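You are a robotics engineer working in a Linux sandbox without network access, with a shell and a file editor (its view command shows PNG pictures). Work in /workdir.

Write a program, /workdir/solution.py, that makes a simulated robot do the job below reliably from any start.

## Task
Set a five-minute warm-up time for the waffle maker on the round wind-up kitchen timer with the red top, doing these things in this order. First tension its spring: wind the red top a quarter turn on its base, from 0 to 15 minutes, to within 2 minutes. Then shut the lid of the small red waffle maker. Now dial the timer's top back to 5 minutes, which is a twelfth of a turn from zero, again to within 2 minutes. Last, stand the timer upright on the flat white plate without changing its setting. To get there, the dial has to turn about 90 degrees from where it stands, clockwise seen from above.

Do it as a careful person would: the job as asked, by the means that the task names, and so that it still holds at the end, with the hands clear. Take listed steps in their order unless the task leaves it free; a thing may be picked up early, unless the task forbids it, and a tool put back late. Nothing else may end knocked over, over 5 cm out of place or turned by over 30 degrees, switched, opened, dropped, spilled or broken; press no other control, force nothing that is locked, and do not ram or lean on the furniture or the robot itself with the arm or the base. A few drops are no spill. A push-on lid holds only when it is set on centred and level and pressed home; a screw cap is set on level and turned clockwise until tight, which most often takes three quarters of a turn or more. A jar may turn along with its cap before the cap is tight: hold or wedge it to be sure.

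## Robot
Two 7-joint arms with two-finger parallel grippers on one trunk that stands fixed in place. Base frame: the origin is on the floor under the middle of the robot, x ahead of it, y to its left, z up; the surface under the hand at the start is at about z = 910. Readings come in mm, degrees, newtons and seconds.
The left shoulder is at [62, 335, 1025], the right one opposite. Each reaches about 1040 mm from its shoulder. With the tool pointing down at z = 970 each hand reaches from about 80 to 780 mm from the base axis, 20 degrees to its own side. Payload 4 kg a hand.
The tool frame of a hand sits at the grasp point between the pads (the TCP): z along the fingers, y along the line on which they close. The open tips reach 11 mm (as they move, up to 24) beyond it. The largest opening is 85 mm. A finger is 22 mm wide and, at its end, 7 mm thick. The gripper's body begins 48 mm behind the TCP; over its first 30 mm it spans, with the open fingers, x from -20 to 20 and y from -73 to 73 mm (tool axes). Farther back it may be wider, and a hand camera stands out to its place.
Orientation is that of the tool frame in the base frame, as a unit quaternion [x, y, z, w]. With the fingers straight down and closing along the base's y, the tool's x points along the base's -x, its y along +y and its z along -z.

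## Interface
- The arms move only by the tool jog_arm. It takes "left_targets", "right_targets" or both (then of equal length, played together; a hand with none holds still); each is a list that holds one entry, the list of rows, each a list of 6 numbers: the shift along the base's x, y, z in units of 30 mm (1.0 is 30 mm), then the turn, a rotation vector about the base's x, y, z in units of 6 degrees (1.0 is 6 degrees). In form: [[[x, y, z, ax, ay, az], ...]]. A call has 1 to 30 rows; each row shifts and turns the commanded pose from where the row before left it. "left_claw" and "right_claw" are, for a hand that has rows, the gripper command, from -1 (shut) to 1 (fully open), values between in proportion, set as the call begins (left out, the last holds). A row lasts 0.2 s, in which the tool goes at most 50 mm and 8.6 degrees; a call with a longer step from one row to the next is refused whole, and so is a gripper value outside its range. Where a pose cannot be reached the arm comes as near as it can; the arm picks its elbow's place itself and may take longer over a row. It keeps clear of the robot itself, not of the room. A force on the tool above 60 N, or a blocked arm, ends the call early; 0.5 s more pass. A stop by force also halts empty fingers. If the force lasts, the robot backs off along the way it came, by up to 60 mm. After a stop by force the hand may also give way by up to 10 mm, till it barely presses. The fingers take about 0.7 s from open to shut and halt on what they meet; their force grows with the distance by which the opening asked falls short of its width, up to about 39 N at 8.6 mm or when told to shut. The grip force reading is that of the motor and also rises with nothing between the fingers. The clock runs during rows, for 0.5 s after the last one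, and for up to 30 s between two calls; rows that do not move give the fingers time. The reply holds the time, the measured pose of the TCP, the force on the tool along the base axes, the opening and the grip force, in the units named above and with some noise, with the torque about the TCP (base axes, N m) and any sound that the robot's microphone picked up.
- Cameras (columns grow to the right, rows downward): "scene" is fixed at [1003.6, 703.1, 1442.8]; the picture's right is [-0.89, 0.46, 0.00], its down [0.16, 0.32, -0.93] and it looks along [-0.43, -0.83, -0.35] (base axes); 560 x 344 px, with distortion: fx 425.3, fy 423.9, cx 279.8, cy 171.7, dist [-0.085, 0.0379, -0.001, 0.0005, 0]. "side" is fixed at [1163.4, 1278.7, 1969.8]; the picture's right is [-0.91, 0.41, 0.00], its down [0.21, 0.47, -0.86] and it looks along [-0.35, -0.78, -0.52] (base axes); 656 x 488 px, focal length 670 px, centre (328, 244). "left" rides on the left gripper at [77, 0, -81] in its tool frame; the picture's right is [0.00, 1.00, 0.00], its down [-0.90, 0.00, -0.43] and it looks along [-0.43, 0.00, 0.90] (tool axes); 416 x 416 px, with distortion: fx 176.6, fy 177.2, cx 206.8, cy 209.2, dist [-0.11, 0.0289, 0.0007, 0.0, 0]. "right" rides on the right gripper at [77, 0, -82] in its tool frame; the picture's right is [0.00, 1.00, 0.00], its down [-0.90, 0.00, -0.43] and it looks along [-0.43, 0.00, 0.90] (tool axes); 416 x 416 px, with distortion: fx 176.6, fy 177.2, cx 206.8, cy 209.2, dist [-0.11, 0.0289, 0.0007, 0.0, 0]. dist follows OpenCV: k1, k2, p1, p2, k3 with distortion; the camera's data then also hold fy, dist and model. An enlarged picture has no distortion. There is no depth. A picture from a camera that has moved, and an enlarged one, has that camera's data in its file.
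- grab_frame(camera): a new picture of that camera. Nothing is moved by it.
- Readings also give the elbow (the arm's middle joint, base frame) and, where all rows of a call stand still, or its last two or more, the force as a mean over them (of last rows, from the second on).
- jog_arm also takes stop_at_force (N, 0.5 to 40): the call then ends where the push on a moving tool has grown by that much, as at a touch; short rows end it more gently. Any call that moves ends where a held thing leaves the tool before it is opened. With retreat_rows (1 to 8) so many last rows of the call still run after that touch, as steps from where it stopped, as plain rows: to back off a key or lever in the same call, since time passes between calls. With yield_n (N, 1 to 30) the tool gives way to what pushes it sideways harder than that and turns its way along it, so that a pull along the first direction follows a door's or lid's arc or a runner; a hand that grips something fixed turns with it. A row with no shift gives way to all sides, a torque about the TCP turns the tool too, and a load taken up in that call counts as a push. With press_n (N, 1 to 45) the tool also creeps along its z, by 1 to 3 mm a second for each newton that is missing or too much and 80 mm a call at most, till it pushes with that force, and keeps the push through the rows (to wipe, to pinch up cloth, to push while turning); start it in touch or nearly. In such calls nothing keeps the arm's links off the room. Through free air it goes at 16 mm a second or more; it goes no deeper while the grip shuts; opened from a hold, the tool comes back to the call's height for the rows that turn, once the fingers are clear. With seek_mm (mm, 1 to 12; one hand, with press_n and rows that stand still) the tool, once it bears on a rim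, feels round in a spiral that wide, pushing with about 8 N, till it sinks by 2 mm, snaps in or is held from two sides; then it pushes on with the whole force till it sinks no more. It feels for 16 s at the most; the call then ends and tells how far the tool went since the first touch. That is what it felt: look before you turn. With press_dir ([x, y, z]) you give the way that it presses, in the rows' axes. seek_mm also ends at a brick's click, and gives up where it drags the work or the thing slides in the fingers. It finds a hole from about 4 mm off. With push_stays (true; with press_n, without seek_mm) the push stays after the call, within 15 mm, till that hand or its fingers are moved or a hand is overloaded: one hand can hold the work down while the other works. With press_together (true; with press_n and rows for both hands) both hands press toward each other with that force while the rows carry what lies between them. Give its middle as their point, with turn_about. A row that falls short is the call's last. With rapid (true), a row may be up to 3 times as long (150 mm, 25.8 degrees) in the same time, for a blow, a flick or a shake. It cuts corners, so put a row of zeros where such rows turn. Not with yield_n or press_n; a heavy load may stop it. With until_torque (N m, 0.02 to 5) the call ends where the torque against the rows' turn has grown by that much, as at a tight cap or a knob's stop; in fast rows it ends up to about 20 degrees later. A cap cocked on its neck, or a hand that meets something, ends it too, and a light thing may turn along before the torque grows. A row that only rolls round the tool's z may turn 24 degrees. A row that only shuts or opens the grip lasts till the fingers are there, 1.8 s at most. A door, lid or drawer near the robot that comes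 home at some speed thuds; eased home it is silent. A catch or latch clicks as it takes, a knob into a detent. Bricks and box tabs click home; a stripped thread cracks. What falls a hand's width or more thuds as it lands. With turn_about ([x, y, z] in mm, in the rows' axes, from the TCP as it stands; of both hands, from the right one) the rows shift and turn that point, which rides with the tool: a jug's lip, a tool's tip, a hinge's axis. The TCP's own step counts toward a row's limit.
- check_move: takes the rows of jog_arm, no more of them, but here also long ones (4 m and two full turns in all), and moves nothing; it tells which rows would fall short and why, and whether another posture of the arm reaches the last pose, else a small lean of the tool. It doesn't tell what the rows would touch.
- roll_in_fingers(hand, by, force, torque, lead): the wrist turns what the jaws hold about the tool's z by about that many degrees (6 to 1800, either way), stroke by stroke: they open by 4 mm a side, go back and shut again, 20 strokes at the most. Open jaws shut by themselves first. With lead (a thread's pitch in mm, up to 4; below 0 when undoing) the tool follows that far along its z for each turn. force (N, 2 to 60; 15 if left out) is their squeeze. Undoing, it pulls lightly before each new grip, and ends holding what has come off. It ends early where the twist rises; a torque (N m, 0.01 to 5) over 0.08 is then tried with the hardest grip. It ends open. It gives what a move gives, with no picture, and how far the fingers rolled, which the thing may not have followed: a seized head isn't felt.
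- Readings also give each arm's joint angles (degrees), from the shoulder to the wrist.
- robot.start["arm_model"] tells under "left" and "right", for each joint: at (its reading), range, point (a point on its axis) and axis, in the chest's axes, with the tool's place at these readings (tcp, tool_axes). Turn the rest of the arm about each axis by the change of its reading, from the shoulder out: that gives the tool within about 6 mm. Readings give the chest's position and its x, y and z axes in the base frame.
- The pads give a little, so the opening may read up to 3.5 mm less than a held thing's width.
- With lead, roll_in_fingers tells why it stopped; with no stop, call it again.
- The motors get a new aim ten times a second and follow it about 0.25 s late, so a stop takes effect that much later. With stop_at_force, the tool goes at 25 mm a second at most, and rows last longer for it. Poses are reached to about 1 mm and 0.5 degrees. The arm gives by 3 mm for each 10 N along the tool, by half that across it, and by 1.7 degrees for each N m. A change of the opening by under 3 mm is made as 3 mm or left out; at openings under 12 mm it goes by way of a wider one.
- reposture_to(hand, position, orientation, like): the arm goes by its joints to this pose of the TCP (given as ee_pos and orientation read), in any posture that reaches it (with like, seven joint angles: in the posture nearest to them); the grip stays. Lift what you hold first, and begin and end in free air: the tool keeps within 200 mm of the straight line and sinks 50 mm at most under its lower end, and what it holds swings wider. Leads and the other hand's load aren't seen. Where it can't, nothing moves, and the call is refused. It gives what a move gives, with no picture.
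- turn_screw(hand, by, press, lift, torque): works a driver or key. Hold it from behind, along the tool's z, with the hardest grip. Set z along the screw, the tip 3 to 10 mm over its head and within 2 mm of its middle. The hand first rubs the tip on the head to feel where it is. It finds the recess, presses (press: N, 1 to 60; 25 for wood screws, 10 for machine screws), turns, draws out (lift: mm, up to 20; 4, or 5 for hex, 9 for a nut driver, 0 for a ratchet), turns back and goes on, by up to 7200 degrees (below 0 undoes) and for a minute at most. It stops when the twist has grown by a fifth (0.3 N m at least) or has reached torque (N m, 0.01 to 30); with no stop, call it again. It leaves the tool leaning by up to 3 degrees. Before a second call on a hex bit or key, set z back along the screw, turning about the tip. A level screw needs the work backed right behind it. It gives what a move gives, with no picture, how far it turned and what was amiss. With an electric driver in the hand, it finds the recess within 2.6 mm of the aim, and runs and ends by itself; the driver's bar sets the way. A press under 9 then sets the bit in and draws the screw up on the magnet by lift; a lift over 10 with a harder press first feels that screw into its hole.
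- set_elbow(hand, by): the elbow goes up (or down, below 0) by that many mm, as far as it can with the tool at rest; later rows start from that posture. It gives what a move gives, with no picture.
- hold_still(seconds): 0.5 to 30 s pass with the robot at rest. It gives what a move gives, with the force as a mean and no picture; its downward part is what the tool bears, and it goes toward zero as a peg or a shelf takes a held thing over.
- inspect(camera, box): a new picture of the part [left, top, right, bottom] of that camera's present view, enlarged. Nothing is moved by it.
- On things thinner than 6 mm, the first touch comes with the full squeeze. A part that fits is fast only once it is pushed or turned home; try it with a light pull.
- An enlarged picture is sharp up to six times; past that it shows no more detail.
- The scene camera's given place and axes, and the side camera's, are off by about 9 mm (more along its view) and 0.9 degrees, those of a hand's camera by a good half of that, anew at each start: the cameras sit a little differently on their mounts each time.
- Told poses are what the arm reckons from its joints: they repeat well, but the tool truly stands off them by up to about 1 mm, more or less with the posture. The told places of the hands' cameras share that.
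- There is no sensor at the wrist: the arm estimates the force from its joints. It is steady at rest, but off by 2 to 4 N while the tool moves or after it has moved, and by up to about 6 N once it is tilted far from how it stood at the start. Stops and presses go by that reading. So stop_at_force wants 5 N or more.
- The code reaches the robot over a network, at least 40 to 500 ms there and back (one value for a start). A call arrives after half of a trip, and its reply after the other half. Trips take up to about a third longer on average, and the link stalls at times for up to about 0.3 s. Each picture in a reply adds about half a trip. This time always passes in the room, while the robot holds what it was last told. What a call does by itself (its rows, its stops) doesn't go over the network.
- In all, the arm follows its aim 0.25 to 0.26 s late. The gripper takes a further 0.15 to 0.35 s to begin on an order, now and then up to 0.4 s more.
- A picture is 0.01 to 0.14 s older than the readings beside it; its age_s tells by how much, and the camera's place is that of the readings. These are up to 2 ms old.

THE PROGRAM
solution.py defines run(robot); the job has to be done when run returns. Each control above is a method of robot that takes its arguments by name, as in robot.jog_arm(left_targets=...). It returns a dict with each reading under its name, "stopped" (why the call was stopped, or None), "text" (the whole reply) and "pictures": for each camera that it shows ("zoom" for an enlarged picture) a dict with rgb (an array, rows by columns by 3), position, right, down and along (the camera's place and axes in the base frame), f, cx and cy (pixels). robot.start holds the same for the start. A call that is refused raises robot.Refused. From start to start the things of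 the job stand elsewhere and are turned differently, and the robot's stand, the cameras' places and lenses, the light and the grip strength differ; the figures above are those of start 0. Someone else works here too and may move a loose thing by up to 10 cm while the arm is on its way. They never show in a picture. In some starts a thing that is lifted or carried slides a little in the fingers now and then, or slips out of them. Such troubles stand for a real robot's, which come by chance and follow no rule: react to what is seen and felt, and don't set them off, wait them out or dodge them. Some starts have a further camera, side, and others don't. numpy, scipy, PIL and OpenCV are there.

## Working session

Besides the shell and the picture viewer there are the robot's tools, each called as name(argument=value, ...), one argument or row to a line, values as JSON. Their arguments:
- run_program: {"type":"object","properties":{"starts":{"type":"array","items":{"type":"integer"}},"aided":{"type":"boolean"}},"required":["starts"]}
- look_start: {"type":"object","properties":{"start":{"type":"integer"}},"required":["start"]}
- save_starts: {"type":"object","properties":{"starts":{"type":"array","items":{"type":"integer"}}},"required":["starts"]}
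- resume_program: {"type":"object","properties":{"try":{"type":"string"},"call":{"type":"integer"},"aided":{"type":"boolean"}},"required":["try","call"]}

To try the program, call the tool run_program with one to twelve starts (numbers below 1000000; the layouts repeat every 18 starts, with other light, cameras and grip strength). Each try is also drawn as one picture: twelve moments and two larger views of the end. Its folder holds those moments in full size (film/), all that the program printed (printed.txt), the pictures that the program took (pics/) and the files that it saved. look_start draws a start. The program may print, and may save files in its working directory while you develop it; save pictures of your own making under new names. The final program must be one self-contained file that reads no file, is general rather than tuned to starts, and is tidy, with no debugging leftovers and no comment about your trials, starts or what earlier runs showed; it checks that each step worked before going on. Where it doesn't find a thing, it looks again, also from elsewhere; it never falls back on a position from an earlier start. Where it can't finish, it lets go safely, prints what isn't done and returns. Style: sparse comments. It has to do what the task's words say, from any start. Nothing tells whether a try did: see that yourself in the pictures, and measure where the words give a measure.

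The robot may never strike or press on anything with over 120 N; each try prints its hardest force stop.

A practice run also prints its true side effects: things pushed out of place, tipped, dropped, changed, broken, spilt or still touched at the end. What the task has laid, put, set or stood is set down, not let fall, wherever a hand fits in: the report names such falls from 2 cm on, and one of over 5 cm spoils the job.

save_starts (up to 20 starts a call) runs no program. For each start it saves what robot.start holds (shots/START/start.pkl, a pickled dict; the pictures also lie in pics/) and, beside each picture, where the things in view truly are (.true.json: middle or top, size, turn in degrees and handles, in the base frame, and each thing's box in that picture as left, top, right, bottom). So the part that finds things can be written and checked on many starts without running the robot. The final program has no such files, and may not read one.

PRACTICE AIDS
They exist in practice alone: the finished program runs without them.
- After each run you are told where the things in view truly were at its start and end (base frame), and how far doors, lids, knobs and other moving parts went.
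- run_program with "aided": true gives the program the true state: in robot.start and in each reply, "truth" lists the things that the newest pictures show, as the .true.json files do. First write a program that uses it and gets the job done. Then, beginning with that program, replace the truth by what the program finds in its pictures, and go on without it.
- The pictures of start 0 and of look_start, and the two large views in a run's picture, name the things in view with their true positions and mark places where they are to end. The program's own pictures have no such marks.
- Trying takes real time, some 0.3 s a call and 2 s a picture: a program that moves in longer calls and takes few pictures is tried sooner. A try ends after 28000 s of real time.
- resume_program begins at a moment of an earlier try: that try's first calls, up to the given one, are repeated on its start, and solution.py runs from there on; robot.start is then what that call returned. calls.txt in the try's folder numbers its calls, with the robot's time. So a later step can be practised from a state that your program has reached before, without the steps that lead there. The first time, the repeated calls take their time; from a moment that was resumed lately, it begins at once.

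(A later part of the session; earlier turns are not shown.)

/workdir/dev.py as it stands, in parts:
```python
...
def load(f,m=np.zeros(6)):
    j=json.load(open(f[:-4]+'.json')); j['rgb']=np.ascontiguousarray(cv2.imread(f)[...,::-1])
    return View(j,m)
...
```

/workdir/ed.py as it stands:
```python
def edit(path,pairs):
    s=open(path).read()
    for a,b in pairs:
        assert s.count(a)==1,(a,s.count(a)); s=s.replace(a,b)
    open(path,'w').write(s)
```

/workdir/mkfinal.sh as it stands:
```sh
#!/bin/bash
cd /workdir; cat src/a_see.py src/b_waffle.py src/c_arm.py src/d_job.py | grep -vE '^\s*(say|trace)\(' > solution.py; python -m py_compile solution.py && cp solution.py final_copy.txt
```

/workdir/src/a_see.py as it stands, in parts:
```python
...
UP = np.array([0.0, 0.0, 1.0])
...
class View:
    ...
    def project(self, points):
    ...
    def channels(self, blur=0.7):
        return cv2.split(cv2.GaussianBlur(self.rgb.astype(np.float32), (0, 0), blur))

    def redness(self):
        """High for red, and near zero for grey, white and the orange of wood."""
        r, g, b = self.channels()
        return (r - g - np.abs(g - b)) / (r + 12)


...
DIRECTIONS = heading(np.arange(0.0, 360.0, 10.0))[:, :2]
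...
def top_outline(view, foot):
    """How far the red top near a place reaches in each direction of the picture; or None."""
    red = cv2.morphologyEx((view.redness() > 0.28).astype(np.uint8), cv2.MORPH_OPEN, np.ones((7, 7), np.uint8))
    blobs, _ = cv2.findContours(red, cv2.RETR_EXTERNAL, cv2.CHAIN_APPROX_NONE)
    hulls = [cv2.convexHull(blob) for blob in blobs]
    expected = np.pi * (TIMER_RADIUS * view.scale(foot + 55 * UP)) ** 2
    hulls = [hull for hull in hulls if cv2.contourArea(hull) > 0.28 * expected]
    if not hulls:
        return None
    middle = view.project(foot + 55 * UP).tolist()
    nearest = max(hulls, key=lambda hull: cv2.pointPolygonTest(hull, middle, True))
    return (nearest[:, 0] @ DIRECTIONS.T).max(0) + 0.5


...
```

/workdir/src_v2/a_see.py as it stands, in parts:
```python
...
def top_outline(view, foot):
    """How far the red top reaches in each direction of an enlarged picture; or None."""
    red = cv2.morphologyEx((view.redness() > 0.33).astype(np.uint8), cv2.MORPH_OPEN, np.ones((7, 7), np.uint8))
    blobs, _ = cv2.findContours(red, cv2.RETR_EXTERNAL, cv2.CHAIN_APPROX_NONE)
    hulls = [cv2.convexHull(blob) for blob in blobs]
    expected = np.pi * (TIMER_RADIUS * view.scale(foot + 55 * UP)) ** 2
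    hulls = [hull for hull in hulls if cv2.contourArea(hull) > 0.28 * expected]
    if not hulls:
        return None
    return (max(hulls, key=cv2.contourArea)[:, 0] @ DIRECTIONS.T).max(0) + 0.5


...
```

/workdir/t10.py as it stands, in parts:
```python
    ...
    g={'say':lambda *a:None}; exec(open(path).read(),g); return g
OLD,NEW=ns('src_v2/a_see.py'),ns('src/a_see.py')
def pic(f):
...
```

```bash
cd /workdir; cp src_v2/a_see.py src/a_see.py; cat > e5.py <<'E'
from ed import edit
edit('src/a_see.py',[
("""    def redness(self):
        r, g, b = self.channels()
        return (r - np.maximum(g, b)) / (r + 12)
""","""    def redness(self):
        r, g, b = self.channels()
        orange = g - b > 0.4 * (r - g)  # wood in warm light
        return ~orange * (r - np.maximum(g, b)) / (r + 12)
"""),
("""\"\"\"How far the red top reaches in each direction of an enlarged picture; or None.\"\"\"""","""\"\"\"How far the red top nearest to a place reaches in each direction of the picture; or None.\"\"\""""),
("""    return (max(hulls, key=cv2.contourArea)[:, 0] @ DIRECTIONS.T).max(0) + 0.5
""","""    middle = view.project(foot + 55 * UP).tolist()
    nearest = max(hulls, key=lambda hull: cv2.pointPolygonTest(hull, middle, True))
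    return (nearest[:, 0] @ DIRECTIONS.T).max(0) + 0.5
"""),
])
E
python e5.py; time python t10.py 'runs/01[2456]_start*'
cat > t12.py <<'E'
import json,glob,sys,os
import numpy as np, cv2
def ns(path):
    g={'say':lambda *a:None}; exec(open(path).read(),g); return g
OLD,NEW=ns('src_v2/a_see.py'),ns('src/a_see.py')
def pic(f):
    j=json.load(open(f[:-4]+'.json')); j['rgb']=np.ascontiguousarray(cv2.imread(f)[...,::-1]); return j
np.set_printoptions(precision=1,suppress=True)
n=0;worst=0
for f in sorted(glob.glob('runs/01[2456]_start*/pics/*_right.png')):
    p=pic(f); ax=np.column_stack([p['right'],p['down'],p['along']])
    y=ax[:,0]; z=-0.43*ax[:,1]+0.903*ax[:,2]; x=np.cross(y,z)
    tcp=np.array(p['position'])-77*x+82*z
    if z[2]>-0.99 or tcp[2]>1005: continue
    exp=tcp-50*np.array([0,0,1.]); r=[]
    for G in (OLD,NEW):
        v=G['View'](p,np.zeros(6)); o=G['top_outline'](v,exp)
        r.append(None if o is None else G['fit_timer'](v,o,exp))
    n+=1
    if r[0] is None or r[1] is None: print(f,r); continue
    d=np.abs(r[0][0]-r[1][0]).max()
    if d>0.3 or np.hypot(*(r[1][0]-exp)[:2])>8: print(f,'old',r[0][0]-exp,'new',r[1][0]-exp,round(r[1][1],2))
print(n)
E
python t12.py
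```

```text
012_start114 mis 0.12 0.12 n 15 12 12 fit 0.10 0.10 max 0.15 0.15 df [0. 0. 0.] mark 6 6 0.1 zero 12 12
012_start115 mis 0.12 0.12 n 17 15 15 fit 0.09 0.09 max 0.12 0.12 df [0. 0. 0.] mark 8 8 0.1 zero 15 15
012_start116 mis 0.17 0.17 n 15 11 11 fit 0.06 0.06 max 0.13 0.13 df [0. 0. 0.] mark 8 8 0.1 zero 10 10
012_start117 mis 0.09 0.09 n 20 16 16 fit 0.06 0.06 max 0.09 0.09 df [0. 0. 0.] mark 9 9 0.1 zero 15 15
012_start118 mis 0.26 0.26 n 12 9 9 fit 0.15 0.15 max 0.17 0.17 df [0. 0. 0.] mark 8 8 0.1 zero 9 9
012_start119 mis 0.12 0.12 n 13 10 10 fit 0.08 0.08 max 0.16 0.16 df [0. 0. 0.] mark 8 8 0.1 zero 10 10
012_start120 mis 0.13 0.13 n 18 15 15 fit 0.08 0.08 max 0.11 0.11 df [0. 0. 0.] mark 13 13 0.1 zero 15 15
012_start121 mis 0.09 0.09 n 20 17 17 fit 0.07 0.07 max 0.10 0.10 df [0. 0. 0.] mark 9 9 0.1 zero 17 17
012_start122 mis 0.15 0.15 n 15 12 12 fit 0.06 0.06 max 0.08 0.08 df [0. 0. 0.] mark 6 6 0.0 zero 11 11
012_start123 mis 0.09 0.09 n 16 12 12 fit 0.10 0.10 max 0.14 0.14 df [0. 0. 0.] mark 8 8 0.1 zero 11 11
012_start124 mis 0.14 0.14 n 14 12 12 fit 0.09 0.09 max 0.12 0.12 df [0. 0. 0.] mark 10 10 0.1 zero 12 12
012_start125 mis 0.23 0.23 n 16 12 12 fit 0.06 0.06 max 0.08 0.08 df [0. 0. 0.] mark 7 7 0.1 zero 12 12
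014_start126 mis 0.12 0.12 n 8 8 8 fit 0.08 0.08 max 0.11 0.11 df [0. 0. 0.] mark 6 6 0.1 zero 8 8
014_start127 mis 0.13 0.13 n 23 23 23 fit 0.10 0.10 max 3.36 3.36 df [0. 0. 0.] mark 9 9 0.1 zero 17 17
014_start128 mis 0.17 0.17 n 26 25 25 fit 0.07 0.07 max 3.27 3.27 df [0. 0. 0.] mark 9 11 0.1 zero 17 17
014_start129 mis 0.09 0.09 n 24 24 24 fit 0.10 0.10 max 4.39 4.39 df [0. 0. 0.] mark 11 11 0.1 zero 18 18
015_start130 mis 0.24 0.24 n 27 18 18 fit 0.08 0.08 max 0.17 0.17 df [0. 0. 0.] mark 6 6 0.1 zero 17 17
015_start131 mis 0.08 0.08 n 29 23 23 fit 0.08 0.08 max 0.12 0.12 df [0. 0. 0.] mark 8 8 0.1 zero 23 23
015_start132 mis 0.07 0.07 n 30 27 27 fit 0.09 0.09 max 5.57 5.57 df [0. 0. 0.] mark 9 9 0.5 zero 23 23
016_start200 mis 0.10 0.10 n 15 14 14 fit 0.06 0.06 max 0.09 0.09 df [0.01 0.02 0.02] mark 8 8 0.1 zero 13 13
016_start201 mis 0.10 0.10 n 22 18 18 fit 0.07 0.07 max 0.11 0.11 df [0. 0. 0.] mark 8 8 0.1 zero 18 18
016_start202 mis 0.11 0.11 n 18 14 14 fit 0.09 0.09 max 0.11 0.11 df [0. 0. 0.] mark 6 6 0.1 zero 14 14
016_start203 mis 0.10 0.10 n 16 13 13 fit 0.05 0.05 max 0.10 0.10 df [0. 0. 0.] mark 7 7 0.2 zero 13 13
016_start204 mis 0.18 0.18 n 17 13 13 fit 0.10 0.10 max 0.13 0.13 df [0.   0.   0.01] mark 6 6 0.1 zero 12 12
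016_start205 mis 0.10 0.10 n 17 15 15 fit 0.09 0.09 max 0.15 0.15 df [0. 0. 0.] mark 6 6 0.1 zero 15 15
016_start206 mis 0.08 0.08 n 18 14 14 fit 0.06 0.06 max 0.16 0.16 df [0. 0. 0.] mark 10 10 0.1 zero 14 14
016_start207 mis 0.14 0.14 n 18 14 14 fit 0.09 0.09 max 0.12 0.12 df [0. 0. 0.] mark 6 6 0.1 zero 14 14
016_start208 mis 0.11 0.11 n 10 10 10 fit 0.08 0.08 max 0.09 0.09 df [0.02 0.03 0.03] mark 3 3 0.1 zero 9 9
016_start209 mis 0.15 0.15 n 16 14 14 fit 0.09 0.09 max 0.13 0.13 df [0. 0. 0.] mark 12 12 0.1 zero 14 14
016_start210 mis 0.07 0.07 n 17 14 14 fit 0.08 0.08 max 0.10 0.10 df [0. 0. 0.] mark 12 12 0.1 zero 14 14
016_start211 mis 0.11 0.11 n 24 20 20 fit 0.10 0.10 max 0.15 0.15 df [0. 0. 0.] mark 8 8 0.1 zero 20 20
runs/012_start116/pics/037_right.png old [ 5.3  6.4 -1.3] new [ 5.3  6.4 -1.3] 0.18
runs/012_start116/pics/146_right.png old [ 8.3 -0.1 14.9] new [ 8.4 -0.1 14.9] 0.51
runs/012_start116/pics/152_right.png old [ 9.1  0.1 15. ] new [ 9.1  0.1 15. ] 0.69
runs/012_start116/pics/156_right.png old [ 8.3 -0.3 13.6] new [ 8.3 -0.3 13.6] 0.6
runs/012_start118/pics/157_right.png old [-0.3 -4.7  8.4] new [-0.5 -4.8  8.1] 0.6
runs/012_start122/pics/159_right.png old [ 3.9  1.8 12.3] new [ 3.6  1.7 11.8] 0.5
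runs/012_start122/pics/163_right.png old [ 3.8  1.8 12.3] new [ 3.6  1.8 11.8] 0.57
runs/012_start124/pics/146_right.png old [ 3.3  4.2 10.7] new [ 3.2  4.2 10.3] 0.21
runs/012_start124/pics/151_right.png old [ 3.7  4.3 11.5] new [ 3.3  4.2 10.6] 0.55
runs/012_start124/pics/156_right.png old [ 3.8  4.3 11.4] new [ 3.5  4.3 10.8] 0.57
runs/014_start126/pics/037_right.png old [-8.9  0.8 -8.4] new [-8.9  0.8 -8.4] 0.34
runs/014_start126/pics/068_right.png old [-7.9  3.8  7.2] new [-7.9  3.8  7.2] 0.38
runs/014_start128/pics/037_right.png [None, None]
runs/014_start128/pics/184_right.png old [ 11.4  -6.9 -11. ] new [ 11.4  -6.9 -11. ] 0.55
runs/014_start128/pics/189_right.png old [ 11.6  -6.9 -10.7] new [ 11.6  -6.9 -10.7] 0.45
runs/014_start128/pics/258_right.png old [ 5.4 -6.1 15.1] new [ 4.9 -6.4 14.2] 0.62
runs/014_start128/pics/262_right.png old [ 5.4 -6.1 14.7] new [ 5.  -6.3 14.1] 0.54
runs/014_start129/pics/070_right.png old [81.4 53.2  7.8] new [81.4 53.2  7.8] 2.95
runs/015_start132/pics/040_right.png old [ 7.4  4.  -3.5] new [ 7.4  4.  -3.5] 0.19
runs/015_start132/pics/069_right.png old [ 8.9  2.4 12.1] new [ 8.9  2.4 12.1] 0.28
runs/015_start132/pics/160_right.png old [ 8.4  2.4 -2.9] new [ 8.4  2.4 -2.9] 0.2
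runs/015_start132/pics/179_right.png old [ 8.9  2.2 11.8] new [ 8.9  2.2 11.8] 0.24
runs/015_start132/pics/245_right.png old [ 8.5  3.4 -4.3] new [ 8.5  3.4 -4.3] 0.14
runs/015_start132/pics/264_right.png old [ 8.1  1.5 11.4] new [ 8.1  1.5 11.4] 0.38
runs/015_start132/pics/269_right.png old [ 9.1  2.2 13.2] new [ 9.   2.2 13. ] 1.19
runs/015_start132/pics/273_right.png old [ 8.6  2.2 12.2] new [ 8.6  2.2 12.1] 0.65
runs/016_start200/pics/037_right.png old [ -6.1  -7.7 -13.8] new [ -6.1  -7.7 -13.8] 0.14
runs/016_start200/pics/124_right.png old [ -8.4   2.9 -13.8] new [ -8.4   2.9 -13.8] 0.14
runs/016_start200/pics/144_right.png old [-9.5 -0.7  0.4] new [-9.5 -0.7  0.4] 0.16
runs/016_start200/pics/150_right.png old [-8.  -0.1  2.7] new [-8.3 -0.2  2.1] 0.8
runs/016_start200/pics/154_right.png old [-7.2 -0.2  3.8] new [-7.9 -0.3  2.8] 0.78
runs/016_start200/pics/159_right.png old [-7.4 -0.   3.5] new [-8.  -0.2  2.6] 0.75
runs/016_start201/pics/039_right.png old [-8.9  1.9 -8.2] new [-8.9  1.9 -8.2] 0.2
runs/016_start201/pics/125_right.png old [-0.7  8.5 -7.6] new [-0.7  8.5 -7.6] 0.15
runs/016_start201/pics/145_right.png old [-3.6  7.2  8. ] new [-3.6  7.2  8. ] 0.2
runs/016_start201/pics/181_right.png old [-4.1  7.2  7.8] new [-4.1  7.2  7.8] 0.2
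runs/016_start201/pics/195_right.png old [-3.7  7.3  8.2] new [-3.7  7.3  8.2] 0.71
runs/016_start205/pics/040_right.png old [-8.3  6.8 -1.8] new [-8.3  6.8 -1.8] 0.15
runs/016_start205/pics/126_right.png old [-39.7  61.4  -1.7] new [-39.7  61.4  -1.7] 0.77
runs/016_start205/pics/142_right.png old [ 2.4 10.  -2.5] new [ 2.4 10.  -2.5] 0.25
runs/016_start205/pics/162_right.png old [-1.6 10.8 12.8] new [-1.6 10.8 12.8] 0.35
runs/016_start205/pics/167_right.png old [ 0.  10.5 15.1] new [ 0.  10.5 15.1] 0.82
runs/016_start205/pics/172_right.png old [ 0.  10.6 15.1] new [ 0.  10.6 15.1] 0.58
runs/016_start205/pics/176_right.png old [-0.1 10.6 14.7] new [-0.1 10.6 14.7] 0.86
runs/016_start208/pics/039_right.png old [67.  38.1 31. ] new [ 5.   2.  -5.3] 0.24
runs/016_start208/pics/052_right.png old [70.3 48.5 22.1] new [ 4.9  2.3 -5.5] 0.25
runs/016_start208/pics/066_right.png old [62.6 41.3 32.6] new [ 4.3  2.2 -4.5] 0.25
runs/016_start208/pics/079_right.png old [71.4 42.2 25.4] new [ 5.6  1.9 -4.6] 0.27
runs/016_start208/pics/094_right.png old [55.3 48.6 28.4] new [ 5.4  2.1 -5. ] 0.25
runs/016_start209/pics/153_right.png old [ 6.   4.1 14.3] new [ 5.9  4.  14. ] 0.53
185
real	0m57.400s
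user	1m37.276s
sys	0m10.351s
```

```bash
cd /workdir; ./mkfinal.sh; grep -n "say(\|trace(\|open(" solution.py; python -m pyflakes solution.py 2>&1 | head; python -c "import solution"; wc -l solution.py
```

```text
python3.13: No module named pyflakes
899 solution.py
```

run_program(
  starts=[208,212,213,214,215,216,217,218,219,220,221,222],
)

```text
start 208: the program ran to its end; ended at 207 s after 151 calls; force stops 0; side effects: none; picture: runs/017_start208/film.png
truly, at the start (base frame, mm): dial middle [415.0, -26.0, 958.0], turned to 0.0 degrees (shut 0.0, open 355.0); waffle maker lid middle [901.0, -85.0, 1036.0], turned to 114.0 degrees (shut 0.0, open 114.0); kitchen timer middle [415.0, -26.0, 927.0], turned 67.0 degrees; side plate middle [305.0, 166.0, 920.0], turned 116.0 degrees; cereal bowl middle [515.0, 227.0, 962.0], turned -90.0 degrees; sweetener bottle cap middle [468.0, -165.0, 917.0], turned -90.0 degrees; blender button middle [525.0, -382.0, 969.0], slid to -0.0 (shut 0.0, open 3.0); amber sweetener bottle middle [599.0, -57.0, 976.0], turned -90.0 degrees; cinnamon shaker flap middle [670.0, -35.0, 1073.0], turned to 88.0 degrees (shut 0.0, open 110.0); teaspoon measure middle [545.0, -13.0, 935.0], turned 166.0 degrees; half teaspoon measure middle [570.0, 7.0, 933.0], turned 160.0 degrees; tablespoon measure middle [581.0, 35.0, 938.0], turned 173.0 degrees; cinnamon shaker cap middle [670.0, -36.0, 1047.0], turned -124.0 degrees; mixing beaker middle [685.0, 99.0, 1023.0], turned 84.0 degrees; stick blender middle [525.0, -491.0, 940.0], turned -90.0 degrees; cream cheese slice middle [699.0, 97.0, 989.0]
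truly, at the end (base frame, mm): dial middle [306.0, 166.0, 964.0], turned to 31.9 degrees (shut 0.0, open 355.0); waffle maker lid middle [855.0, 10.0, 1002.0], turned to -0.0 degrees (shut 0.0, open 114.0); kitchen timer middle [306.0, 166.0, 933.0], turned 64.0 degrees; side plate middle [305.0, 166.0, 920.0], turned 116.0 degrees; cereal bowl middle [515.0, 227.0, 962.0], turned -90.0 degrees; teaspoon measure middle [545.0, -13.0, 935.0], turned 166.0 degrees; half teaspoon measure middle [570.0, 7.0, 933.0], turned 160.0 degrees; tablespoon measure middle [581.0, 35.0, 938.0], turned 173.0 degrees; cinnamon shaker flap middle [670.0, -35.0, 1073.0], turned to 88.0 degrees (shut 0.0, open 110.0); mixing beaker middle [685.0, 99.0, 1023.0], turned 84.0 degrees; amber sweetener bottle middle [599.0, -57.0, 976.0], turned -90.0 degrees; cinnamon shaker cap middle [670.0, -36.0, 1047.0], turned -124.0 degrees; cream cheese slice middle [699.0, 97.0, 989.0]; cream cheese lump middle [684.0, 95.0, 958.0]; cinnamon shaker middle [670.0, -36.0, 990.0], turned -124.0 degrees; sweetener bottle cap middle [468.0, -165.0, 917.0], turned -90.0 degrees
truly, parts that move: dial turns from 0 (shut) to 355 (open) degrees: 0 at the start, 0 to 92.4 on the way, 31.9 at the end; waffle maker lid turns from 0 (shut) to 114 (open) degrees: 114 at the start, -0 to 114 on the way, -0 at the end; blender button slides from 0 (shut) to 3 (open) mm: -0 at the start, -0 to -0 on the way, -0 at the end; cinnamon shaker flap turns from 0 (shut) to 110 (open) degrees: 88 at the start, 88 to 88 on the way, 88 at the end; cutlery drawer slides from 0 (shut) to 360 (open) mm: 0 at the start, 0 to 0 on the way, 0 at the end; pepper mill button slides from 0 (shut) to 3 (open) mm: -0 at the start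, -0 to -0 on the way, -0 at the end; salt mill button slides from 0 (shut) to 3 (open) mm: -0 at the start, -0 to -0 on the way, -0 at the end; waffle maker dial turns from 0 (shut) to 90 (open) degrees: 0 at the start, 0 to 0 on the way, 0 at the end
Done: the lid is shut and the timer stands on the plate at 5.4 minutes.

start 212: the program ran to its end; ended at 236 s after 156 calls; force stops 0; side effects: none; picture: runs/017_start212/film.png
truly, at the start (base frame, mm): dial middle [383.0, -334.0, 958.0], turned to 0.0 degrees (shut 0.0, open 355.0); waffle maker lid middle [901.0, -85.0, 1036.0], turned to 114.0 degrees (shut 0.0, open 114.0); kitchen timer middle [383.0, -334.0, 927.0], turned -39.0 degrees; side plate middle [257.0, 10.0, 920.0], turned 88.0 degrees; cereal bowl middle [514.0, 227.0, 962.0], turned -90.0 degrees; sweetener bottle cap middle [468.0, -165.0, 917.0], turned -90.0 degrees; blender button middle [525.0, -382.0, 969.0], slid to -0.0 (shut 0.0, open 3.0); teaspoon measure middle [545.0, -13.0, 935.0], turned 166.0 degrees; cinnamon shaker flap middle [670.0, -35.0, 1073.0], turned to 88.0 degrees (shut 0.0, open 110.0); half teaspoon measure middle [570.0, 7.0, 933.0], turned 160.0 degrees; tablespoon measure middle [581.0, 35.0, 938.0], turned 173.0 degrees; cinnamon shaker cap middle [670.0, -36.0, 1047.0], turned -124.0 degrees; amber sweetener bottle middle [599.0, -56.0, 976.0], turned -90.0 degrees; mixing beaker middle [685.0, 99.0, 1023.0], turned 84.0 degrees; stick blender middle [525.0, -491.0, 940.0], turned -90.0 degrees; cream cheese slice middle [699.0, 98.0, 989.0]
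truly, at the end (base frame, mm): dial middle [261.0, 11.0, 964.0], turned to 28.5 degrees (shut 0.0, open 355.0); waffle maker lid middle [855.0, 10.0, 1002.0], turned to -0.0 degrees (shut 0.0, open 114.0); kitchen timer middle [261.0, 11.0, 933.0], turned -45.0 degrees; side plate middle [257.0, 10.0, 920.0], turned 88.0 degrees; sweetener bottle cap middle [468.0, -165.0, 917.0], turned -90.0 degrees; teaspoon measure middle [545.0, -13.0, 935.0], turned 166.0 degrees; half teaspoon measure middle [570.0, 7.0, 933.0], turned 160.0 degrees
truly, parts that move: dial turns from 0 (shut) to 355 (open) degrees: 0 at the start, 0 to 95.1 on the way, 28.5 at the end; waffle maker lid turns from 0 (shut) to 114 (open) degrees: 114 at the start, -0 to 114 on the way, -0 at the end; blender button slides from 0 (shut) to 3 (open) mm: -0 at the start, -0 to -0 on the way, -0 at the end; cinnamon shaker flap turns from 0 (shut) to 110 (open) degrees: 88 at the start, 88 to 88 on the way, 88 at the end; left gadget drawer slides from 0 (shut) to 360 (open) mm: 0 at the start, 0 to 0 on the way, 0 at the end; salt mill button slides from 0 (shut) to 3 (open) mm: -0 at the start, -0 to -0 on the way, -0 at the end; pepper mill button slides from 0 (shut) to 3 (open) mm: -0 at the start, -0 to -0 on the way, -0 at the end; waffle maker dial turns from 0 (shut) to 90 (open) degrees: 0 at the start, 0 to 0 on the way, 0 at the end
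Done: the lid is shut and the timer stands on the plate at 4.8 minutes.

start 213: the program ran to its end; ended at 230 s after 174 calls; force stops 0; side effects: none; picture: runs/017_start213/film.png
truly, at the start (base frame, mm): dial middle [488.0, -312.0, 958.0], turned to 0.0 degrees (shut 0.0, open 355.0); waffle maker lid middle [951.0, -85.0, 1036.0], turned to 114.0 degrees (shut 0.0, open 114.0); kitchen timer middle [488.0, -312.0, 927.0], turned 151.0 degrees; side plate middle [364.0, -86.0, 920.0], turned 160.0 degrees; cereal bowl middle [564.0, 227.0, 962.0], turned -90.0 degrees; teaspoon measure middle [595.0, -13.0, 935.0], turned 166.0 degrees; sweetener bottle cap middle [518.0, -165.0, 917.0], turned -90.0 degrees; cinnamon shaker flap middle [720.0, -35.0, 1073.0], turned to 88.0 degrees (shut 0.0, open 110.0); half teaspoon measure middle [620.0, 7.0, 933.0], turned 160.0 degrees; amber sweetener bottle middle [649.0, -56.0, 976.0], turned -90.0 degrees; tablespoon measure middle [631.0, 35.0, 938.0], turned 173.0 degrees; cinnamon shaker cap middle [720.0, -36.0, 1047.0], turned -124.0 degrees; blender button middle [575.0, -382.0, 969.0], slid to -0.0 (shut 0.0, open 3.0); mixing beaker middle [735.0, 99.0, 1023.0], turned 84.0 degrees; cinnamon shaker middle [720.0, -36.0, 990.0], turned -124.0 degrees; stick blender middle [575.0, -491.0, 940.0], turned -90.0 degrees
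truly, at the end (base frame, mm): dial middle [363.0, -86.0, 964.0], turned to 30.7 degrees (shut 0.0, open 355.0); waffle maker lid middle [906.0, 11.0, 1002.0], turned to -0.0 degrees (shut 0.0, open 114.0); kitchen timer middle [363.0, -86.0, 933.0], turned 150.0 degrees; side plate middle [364.0, -86.0, 920.0], turned 160.0 degrees; sweetener bottle cap middle [518.0, -165.0, 917.0], turned -90.0 degrees; teaspoon measure middle [595.0, -13.0, 935.0], turned 166.0 degrees; amber sweetener bottle middle [649.0, -56.0, 976.0], turned -90.0 degrees; cinnamon shaker flap middle [720.0, -35.0, 1073.0], turned to 88.0 degrees (shut 0.0, open 110.0); half teaspoon measure middle [620.0, 7.0, 933.0], turned 160.0 degrees; cinnamon shaker cap middle [720.0, -36.0, 1047.0], turned -124.0 degrees; tablespoon measure middle [631.0, 35.0, 938.0], turned 173.0 degrees; cinnamon shaker middle [720.0, -36.0, 990.0], turned -124.0 degrees; cereal bowl middle [564.0, 227.0, 962.0], turned -90.0 degrees; mixing beaker middle [735.0, 99.0, 1023.0], turned 84.0 degrees; cream cheese slice middle [749.0, 98.0, 989.0]; cream cheese lump middle [734.0, 96.0, 958.0]
truly, parts that move: dial turns from 0 (shut) to 355 (open) degrees: 0 at the start, 0 to 92.1 on the way, 30.7 at the end; waffle maker lid turns from 0 (shut) to 114 (open) degrees: 114 at the start, -0 to 114 on the way, -0 at the end; cinnamon shaker flap turns from 0 (shut) to 110 (open) degrees: 88 at the start, 88 to 88 on the way, 88 at the end; blender button slides from 0 (shut) to 3 (open) mm: -0 at the start, -0 to -0 on the way, -0 at the end; left gadget drawer slides from 0 (shut) to 360 (open) mm: 0 at the start, 0 to 0 on the way, 0 at the end; salt mill button slides from 0 (shut) to 3 (open) mm: -0 at the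 start, -0 to -0 on the way, -0 at the end; pepper mill button slides from 0 (shut) to 3 (open) mm: -0 at the start, -0 to -0 on the way, -0 at the end; waffle maker dial turns from 0 (shut) to 90 (open) degrees: 0 at the start, 0 to 0 on the way, 0 at the end
Done: the lid is shut and the timer stands on the plate at 5.2 minutes.

start 214: the program ran to its end; ended at 243 s after 149 calls; force stops 0; side effects: none; picture: runs/017_start214/film.png
truly, at the start (base frame, mm): dial middle [264.0, -132.0, 958.0], turned to 0.0 degrees (shut 0.0, open 355.0); waffle maker lid middle [901.0, -85.0, 1036.0], turned to 114.0 degrees (shut 0.0, open 114.0); kitchen timer middle [264.0, -132.0, 927.0], turned 97.0 degrees; side plate middle [282.0, 99.0, 920.0], turned -14.0 degrees; cereal bowl middle [515.0, 227.0, 962.0], turned -90.0 degrees; sweetener bottle cap middle [468.0, -165.0, 917.0], turned -90.0 degrees; cinnamon shaker flap middle [670.0, -35.0, 1073.0], turned to 88.0 degrees (shut 0.0, open 110.0); teaspoon measure middle [545.0, -13.0, 935.0], turned 166.0 degrees; half teaspoon measure middle [570.0, 7.0, 933.0], turned 160.0 degrees; tablespoon measure middle [581.0, 35.0, 938.0], turned 173.0 degrees; cinnamon shaker cap middle [670.0, -36.0, 1047.0], turned -124.0 degrees; amber sweetener bottle middle [599.0, -57.0, 976.0], turned -90.0 degrees; mixing beaker middle [685.0, 99.0, 1023.0], turned 84.0 degrees; blender button middle [525.0, -382.0, 969.0], slid to -0.0 (shut 0.0, open 3.0); cream cheese slice middle [699.0, 97.0, 989.0]; cinnamon shaker middle [670.0, -36.0, 990.0], turned -124.0 degrees
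truly, at the end (base frame, mm): dial middle [283.0, 98.0, 964.0], turned to 32.2 degrees (shut 0.0, open 355.0); waffle maker lid middle [855.0, 10.0, 1002.0], turned to -0.0 degrees (shut 0.0, open 114.0); kitchen timer middle [283.0, 98.0, 933.0], turned 98.0 degrees; side plate middle [282.0, 99.0, 920.0], turned -14.0 degrees; cereal bowl middle [515.0, 227.0, 962.0], turned -90.0 degrees; teaspoon measure middle [545.0, -13.0, 935.0], turned 166.0 degrees; half teaspoon measure middle [570.0, 7.0, 933.0], turned 160.0 degrees; tablespoon measure middle [581.0, 35.0, 938.0], turned 173.0 degrees; cinnamon shaker flap middle [670.0, -35.0, 1073.0], turned to 88.0 degrees (shut 0.0, open 110.0); amber sweetener bottle middle [599.0, -57.0, 976.0], turned -90.0 degrees; cinnamon shaker cap middle [670.0, -36.0, 1047.0], turned -124.0 degrees; mixing beaker middle [685.0, 99.0, 1023.0], turned 84.0 degrees; sweetener bottle cap middle [468.0, -165.0, 917.0], turned -90.0 degrees; cream cheese slice middle [699.0, 97.0, 989.0]; cinnamon shaker middle [670.0, -36.0, 990.0], turned -124.0 degrees; cream cheese lump middle [684.0, 95.0, 958.0]
truly, parts that move: dial turns from 0 (shut) to 355 (open) degrees: 0 at the start, 0 to 94.9 on the way, 32.2 at the end; waffle maker lid turns from 0 (shut) to 114 (open) degrees: 114 at the start, -0 to 114 on the way, -0 at the end; cinnamon shaker flap turns from 0 (shut) to 110 (open) degrees: 88 at the start, 88 to 88 on the way, 88 at the end; blender button slides from 0 (shut) to 3 (open) mm: -0 at the start, -0 to -0 on the way, -0 at the end; cutlery drawer slides from 0 (shut) to 360 (open) mm: 0 at the start, 0 to 0 on the way, 0 at the end; pepper mill button slides from 0 (shut) to 3 (open) mm: -0 at the start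, -0 to -0 on the way, -0 at the end; salt mill button slides from 0 (shut) to 3 (open) mm: -0 at the start, -0 to -0 on the way, -0 at the end; waffle maker dial turns from 0 (shut) to 90 (open) degrees: 0 at the start, 0 to 0 on the way, 0 at the end
Done: the lid is shut and the timer stands on the plate at 5.4 minutes.

start 215: the program ran to its end; ended at 206 s after 155 calls; force stops 0; side effects: none; picture: runs/017_start215/film.png
truly, at the start (base frame, mm): dial middle [319.0, -240.0, 958.0], turned to 0.0 degrees (shut 0.0, open 355.0); waffle maker lid middle [901.0, -85.0, 1036.0], turned to 114.0 degrees (shut 0.0, open 114.0); kitchen timer middle [319.0, -240.0, 927.0], turned 179.0 degrees; side plate middle [271.0, 206.0, 920.0], turned 78.0 degrees; cereal bowl middle [515.0, 227.0, 962.0], turned -90.0 degrees; sweetener bottle cap middle [468.0, -165.0, 917.0], turned -90.0 degrees; amber sweetener bottle middle [599.0, -57.0, 976.0], turned -90.0 degrees; blender button middle [525.0, -382.0, 969.0], slid to -0.0 (shut 0.0, open 3.0); cinnamon shaker flap middle [670.0, -35.0, 1073.0], turned to 88.0 degrees (shut 0.0, open 110.0); teaspoon measure middle [545.0, -13.0, 935.0], turned 166.0 degrees; cinnamon shaker cap middle [670.0, -36.0, 1047.0], turned -124.0 degrees; half teaspoon measure middle [570.0, 7.0, 933.0], turned 160.0 degrees; tablespoon measure middle [581.0, 35.0, 938.0], turned 173.0 degrees; mixing beaker middle [685.0, 99.0, 1023.0], turned 84.0 degrees; stick blender middle [525.0, -491.0, 940.0], turned -90.0 degrees; cream cheese slice middle [699.0, 97.0, 989.0]
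truly, at the end (base frame, mm): dial middle [272.0, 206.0, 964.0], turned to 31.0 degrees (shut 0.0, open 355.0); waffle maker lid middle [855.0, 10.0, 1002.0], turned to -0.0 degrees (shut 0.0, open 114.0); kitchen timer middle [272.0, 206.0, 933.0], turned 174.0 degrees; side plate middle [271.0, 206.0, 920.0], turned 78.0 degrees; cereal bowl middle [515.0, 227.0, 962.0], turned -90.0 degrees; teaspoon measure middle [545.0, -13.0, 935.0], turned 166.0 degrees; tablespoon measure middle [581.0, 35.0, 938.0], turned 173.0 degrees; half teaspoon measure middle [570.0, 7.0, 933.0], turned 160.0 degrees
truly, parts that move: dial turns from 0 (shut) to 355 (open) degrees: 0 at the start, 0 to 92.7 on the way, 31 at the end; waffle maker lid turns from 0 (shut) to 114 (open) degrees: 114 at the start, -0 to 114 on the way, -0 at the end; blender button slides from 0 (shut) to 3 (open) mm: -0 at the start, -0 to -0 on the way, -0 at the end; cinnamon shaker flap turns from 0 (shut) to 110 (open) degrees: 88 at the start, 88 to 88 on the way, 88 at the end; pepper mill button slides from 0 (shut) to 3 (open) mm: -0 at the start, -0 to -0 on the way, -0 at the end; salt mill button slides from 0 (shut) to 3 (open) mm: -0 at the start, -0 to -0 on the way, -0 at the end; waffle maker dial turns from 0 (shut) to 90 (open) degrees: 0 at the start, 0 to 0 on the way, 0 at the end; mint box lid turns from 0 (shut) to 100 (open) degrees: -0 at the start, -0 to -0 on the way, -0 at the end
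Done: the lid is shut and the timer stands on the plate at 5.2 minutes.

start 216: the program ran to its end; ended at 231 s after 151 calls; force stops 0; side effects: none; picture: runs/017_start216/film.png
truly, at the start (base frame, mm): dial middle [344.0, -145.0, 958.0], turned to 0.0 degrees (shut 0.0, open 355.0); waffle maker lid middle [951.0, -85.0, 1036.0], turned to 114.0 degrees (shut 0.0, open 114.0); kitchen timer middle [344.0, -145.0, 927.0], turned 117.0 degrees; side plate middle [347.0, 2.0, 920.0], turned -89.0 degrees; cereal bowl middle [564.0, 227.0, 962.0], turned -90.0 degrees; sweetener bottle cap middle [518.0, -165.0, 917.0], turned -90.0 degrees; blender button middle [575.0, -382.0, 969.0], slid to -0.0 (shut 0.0, open 3.0); teaspoon measure middle [595.0, -13.0, 935.0], turned 166.0 degrees; half teaspoon measure middle [620.0, 7.0, 933.0], turned 160.0 degrees; tablespoon measure middle [631.0, 35.0, 938.0], turned 173.0 degrees; cinnamon shaker flap middle [720.0, -35.0, 1073.0], turned to 88.0 degrees (shut 0.0, open 110.0); amber sweetener bottle middle [649.0, -56.0, 976.0], turned -90.0 degrees; cinnamon shaker cap middle [720.0, -36.0, 1047.0], turned -124.0 degrees; stick blender middle [575.0, -491.0, 940.0], turned -90.0 degrees; mixing beaker middle [735.0, 99.0, 1023.0], turned 84.0 degrees
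truly, at the end (base frame, mm): dial middle [348.0, 2.0, 964.0], turned to 30.0 degrees (shut 0.0, open 355.0); waffle maker lid middle [905.0, 9.0, 1002.0], turned to -0.0 degrees (shut 0.0, open 114.0); kitchen timer middle [348.0, 2.0, 933.0], turned 117.0 degrees; side plate middle [347.0, 2.0, 920.0], turned -89.0 degrees; teaspoon measure middle [595.0, -13.0, 935.0], turned 166.0 degrees; half teaspoon measure middle [620.0, 7.0, 933.0], turned 160.0 degrees; amber sweetener bottle middle [649.0, -56.0, 976.0], turned -90.0 degrees; cinnamon shaker flap middle [720.0, -35.0, 1073.0], turned to 88.0 degrees (shut 0.0, open 110.0); cereal bowl middle [564.0, 227.0, 962.0], turned -90.0 degrees; sweetener bottle cap middle [518.0, -165.0, 917.0], turned -90.0 degrees; tablespoon measure middle [631.0, 35.0, 938.0], turned 173.0 degrees; cinnamon shaker cap middle [720.0, -36.0, 1047.0], turned -124.0 degrees; cinnamon shaker middle [720.0, -36.0, 990.0], turned -124.0 degrees; mixing beaker middle [735.0, 99.0, 1023.0], turned 84.0 degrees; cream cheese slice middle [749.0, 98.0, 989.0]; cream cheese lump middle [734.0, 96.0, 958.0]
truly, parts that move: dial turns from 0 (shut) to 355 (open) degrees: 0 at the start, 0 to 95.2 on the way, 30 at the end; waffle maker lid turns from 0 (shut) to 114 (open) degrees: 114 at the start, -0 to 114 on the way, -0 at the end; blender button slides from 0 (shut) to 3 (open) mm: -0 at the start, -0 to -0 on the way, -0 at the end; cinnamon shaker flap turns from 0 (shut) to 110 (open) degrees: 88 at the start, 88 to 88 on the way, 88 at the end; cutlery drawer slides from 0 (shut) to 360 (open) mm: 0 at the start, 0 to 0 on the way, 0 at the end; left gadget drawer slides from 0 (shut) to 360 (open) mm: 0 at the start, 0 to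 0 on the way, 0 at the end; pepper mill button slides from 0 (shut) to 3 (open) mm: -0 at the start, -0 to -0 on the way, -0 at the end; salt mill button slides from 0 (shut) to 3 (open) mm: -0 at the start, -0 to -0 on the way, -0 at the end
Done: the lid is shut and the timer stands on the plate at 5.1 minutes.

start 217: the program ran to its end; ended at 216 s after 149 calls; force stops 0; side effects: none; picture: runs/017_start217/film.png
truly, at the start (base frame, mm): dial middle [278.0, -292.0, 958.0], turned to 0.0 degrees (shut 0.0, open 355.0); waffle maker lid middle [901.0, -85.0, 1036.0], turned to 114.0 degrees (shut 0.0, open 114.0); kitchen timer middle [278.0, -292.0, 927.0], turned 112.0 degrees; side plate middle [294.0, 204.0, 920.0], turned -115.0 degrees; sweetener bottle cap middle [468.0, -165.0, 917.0], turned -90.0 degrees; cereal bowl middle [515.0, 227.0, 962.0], turned -90.0 degrees; cinnamon shaker flap middle [670.0, -35.0, 1073.0], turned to 88.0 degrees (shut 0.0, open 110.0); teaspoon measure middle [545.0, -13.0, 935.0], turned 166.0 degrees; half teaspoon measure middle [570.0, 7.0, 933.0], turned 160.0 degrees; cinnamon shaker cap middle [670.0, -36.0, 1047.0], turned -124.0 degrees; amber sweetener bottle middle [599.0, -57.0, 976.0], turned -90.0 degrees; tablespoon measure middle [581.0, 35.0, 938.0], turned 173.0 degrees; blender button middle [525.0, -382.0, 969.0], slid to -0.0 (shut 0.0, open 3.0); mixing beaker middle [685.0, 99.0, 1023.0], turned 84.0 degrees; cinnamon shaker middle [670.0, -36.0, 990.0], turned -124.0 degrees; cream cheese slice middle [699.0, 97.0, 989.0]
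truly, at the end (base frame, mm): dial middle [294.0, 204.0, 964.0], turned to 28.8 degrees (shut 0.0, open 355.0); waffle maker lid middle [856.0, 10.0, 1002.0], turned to -0.0 degrees (shut 0.0, open 114.0); kitchen timer middle [294.0, 204.0, 933.0], turned 112.0 degrees; side plate middle [294.0, 204.0, 920.0], turned -115.0 degrees; cereal bowl middle [515.0, 227.0, 962.0], turned -90.0 degrees; tablespoon measure middle [581.0, 35.0, 938.0], turned 173.0 degrees; half teaspoon measure middle [570.0, 7.0, 933.0], turned 160.0 degrees; teaspoon measure middle [545.0, -13.0, 935.0], turned 166.0 degrees; mixing beaker middle [685.0, 99.0, 1023.0], turned 84.0 degrees; cream cheese lump middle [684.0, 95.0, 958.0]; cream cheese slice middle [699.0, 97.0, 989.0]; amber sweetener bottle middle [599.0, -57.0, 976.0], turned -90.0 degrees; cutlery drawer middle [396.0, 15.0, 758.0], slid to 0.0 (shut 0.0, open 360.0); cinnamon shaker flap middle [670.0, -35.0, 1073.0], turned to 88.0 degrees (shut 0.0, open 110.0); cinnamon shaker cap middle [670.0, -36.0, 1047.0], turned -124.0 degrees; cinnamon shaker middle [670.0, -36.0, 990.0], turned -124.0 degrees
truly, parts that move: dial turns from 0 (shut) to 355 (open) degrees: 0 at the start, 0 to 95.9 on the way, 28.8 at the end; waffle maker lid turns from 0 (shut) to 114 (open) degrees: 114 at the start, -0 to 114 on the way, -0 at the end; cinnamon shaker flap turns from 0 (shut) to 110 (open) degrees: 88 at the start, 88 to 88 on the way, 88 at the end; blender button slides from 0 (shut) to 3 (open) mm: -0 at the start, -0 to -0 on the way, -0 at the end; cutlery drawer slides from 0 (shut) to 360 (open) mm: 0 at the start, 0 to 0 on the way, 0 at the end; left gadget drawer slides from 0 (shut) to 360 (open) mm: 0 at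 the start, 0 to 0 on the way, 0 at the end; salt mill button slides from 0 (shut) to 3 (open) mm: -0 at the start, -0 to -0 on the way, -0 at the end; pepper mill button slides from 0 (shut) to 3 (open) mm: -0 at the start, -0 to -0 on the way, -0 at the end
Done: the lid is shut and the timer stands on the plate at 4.9 minutes.

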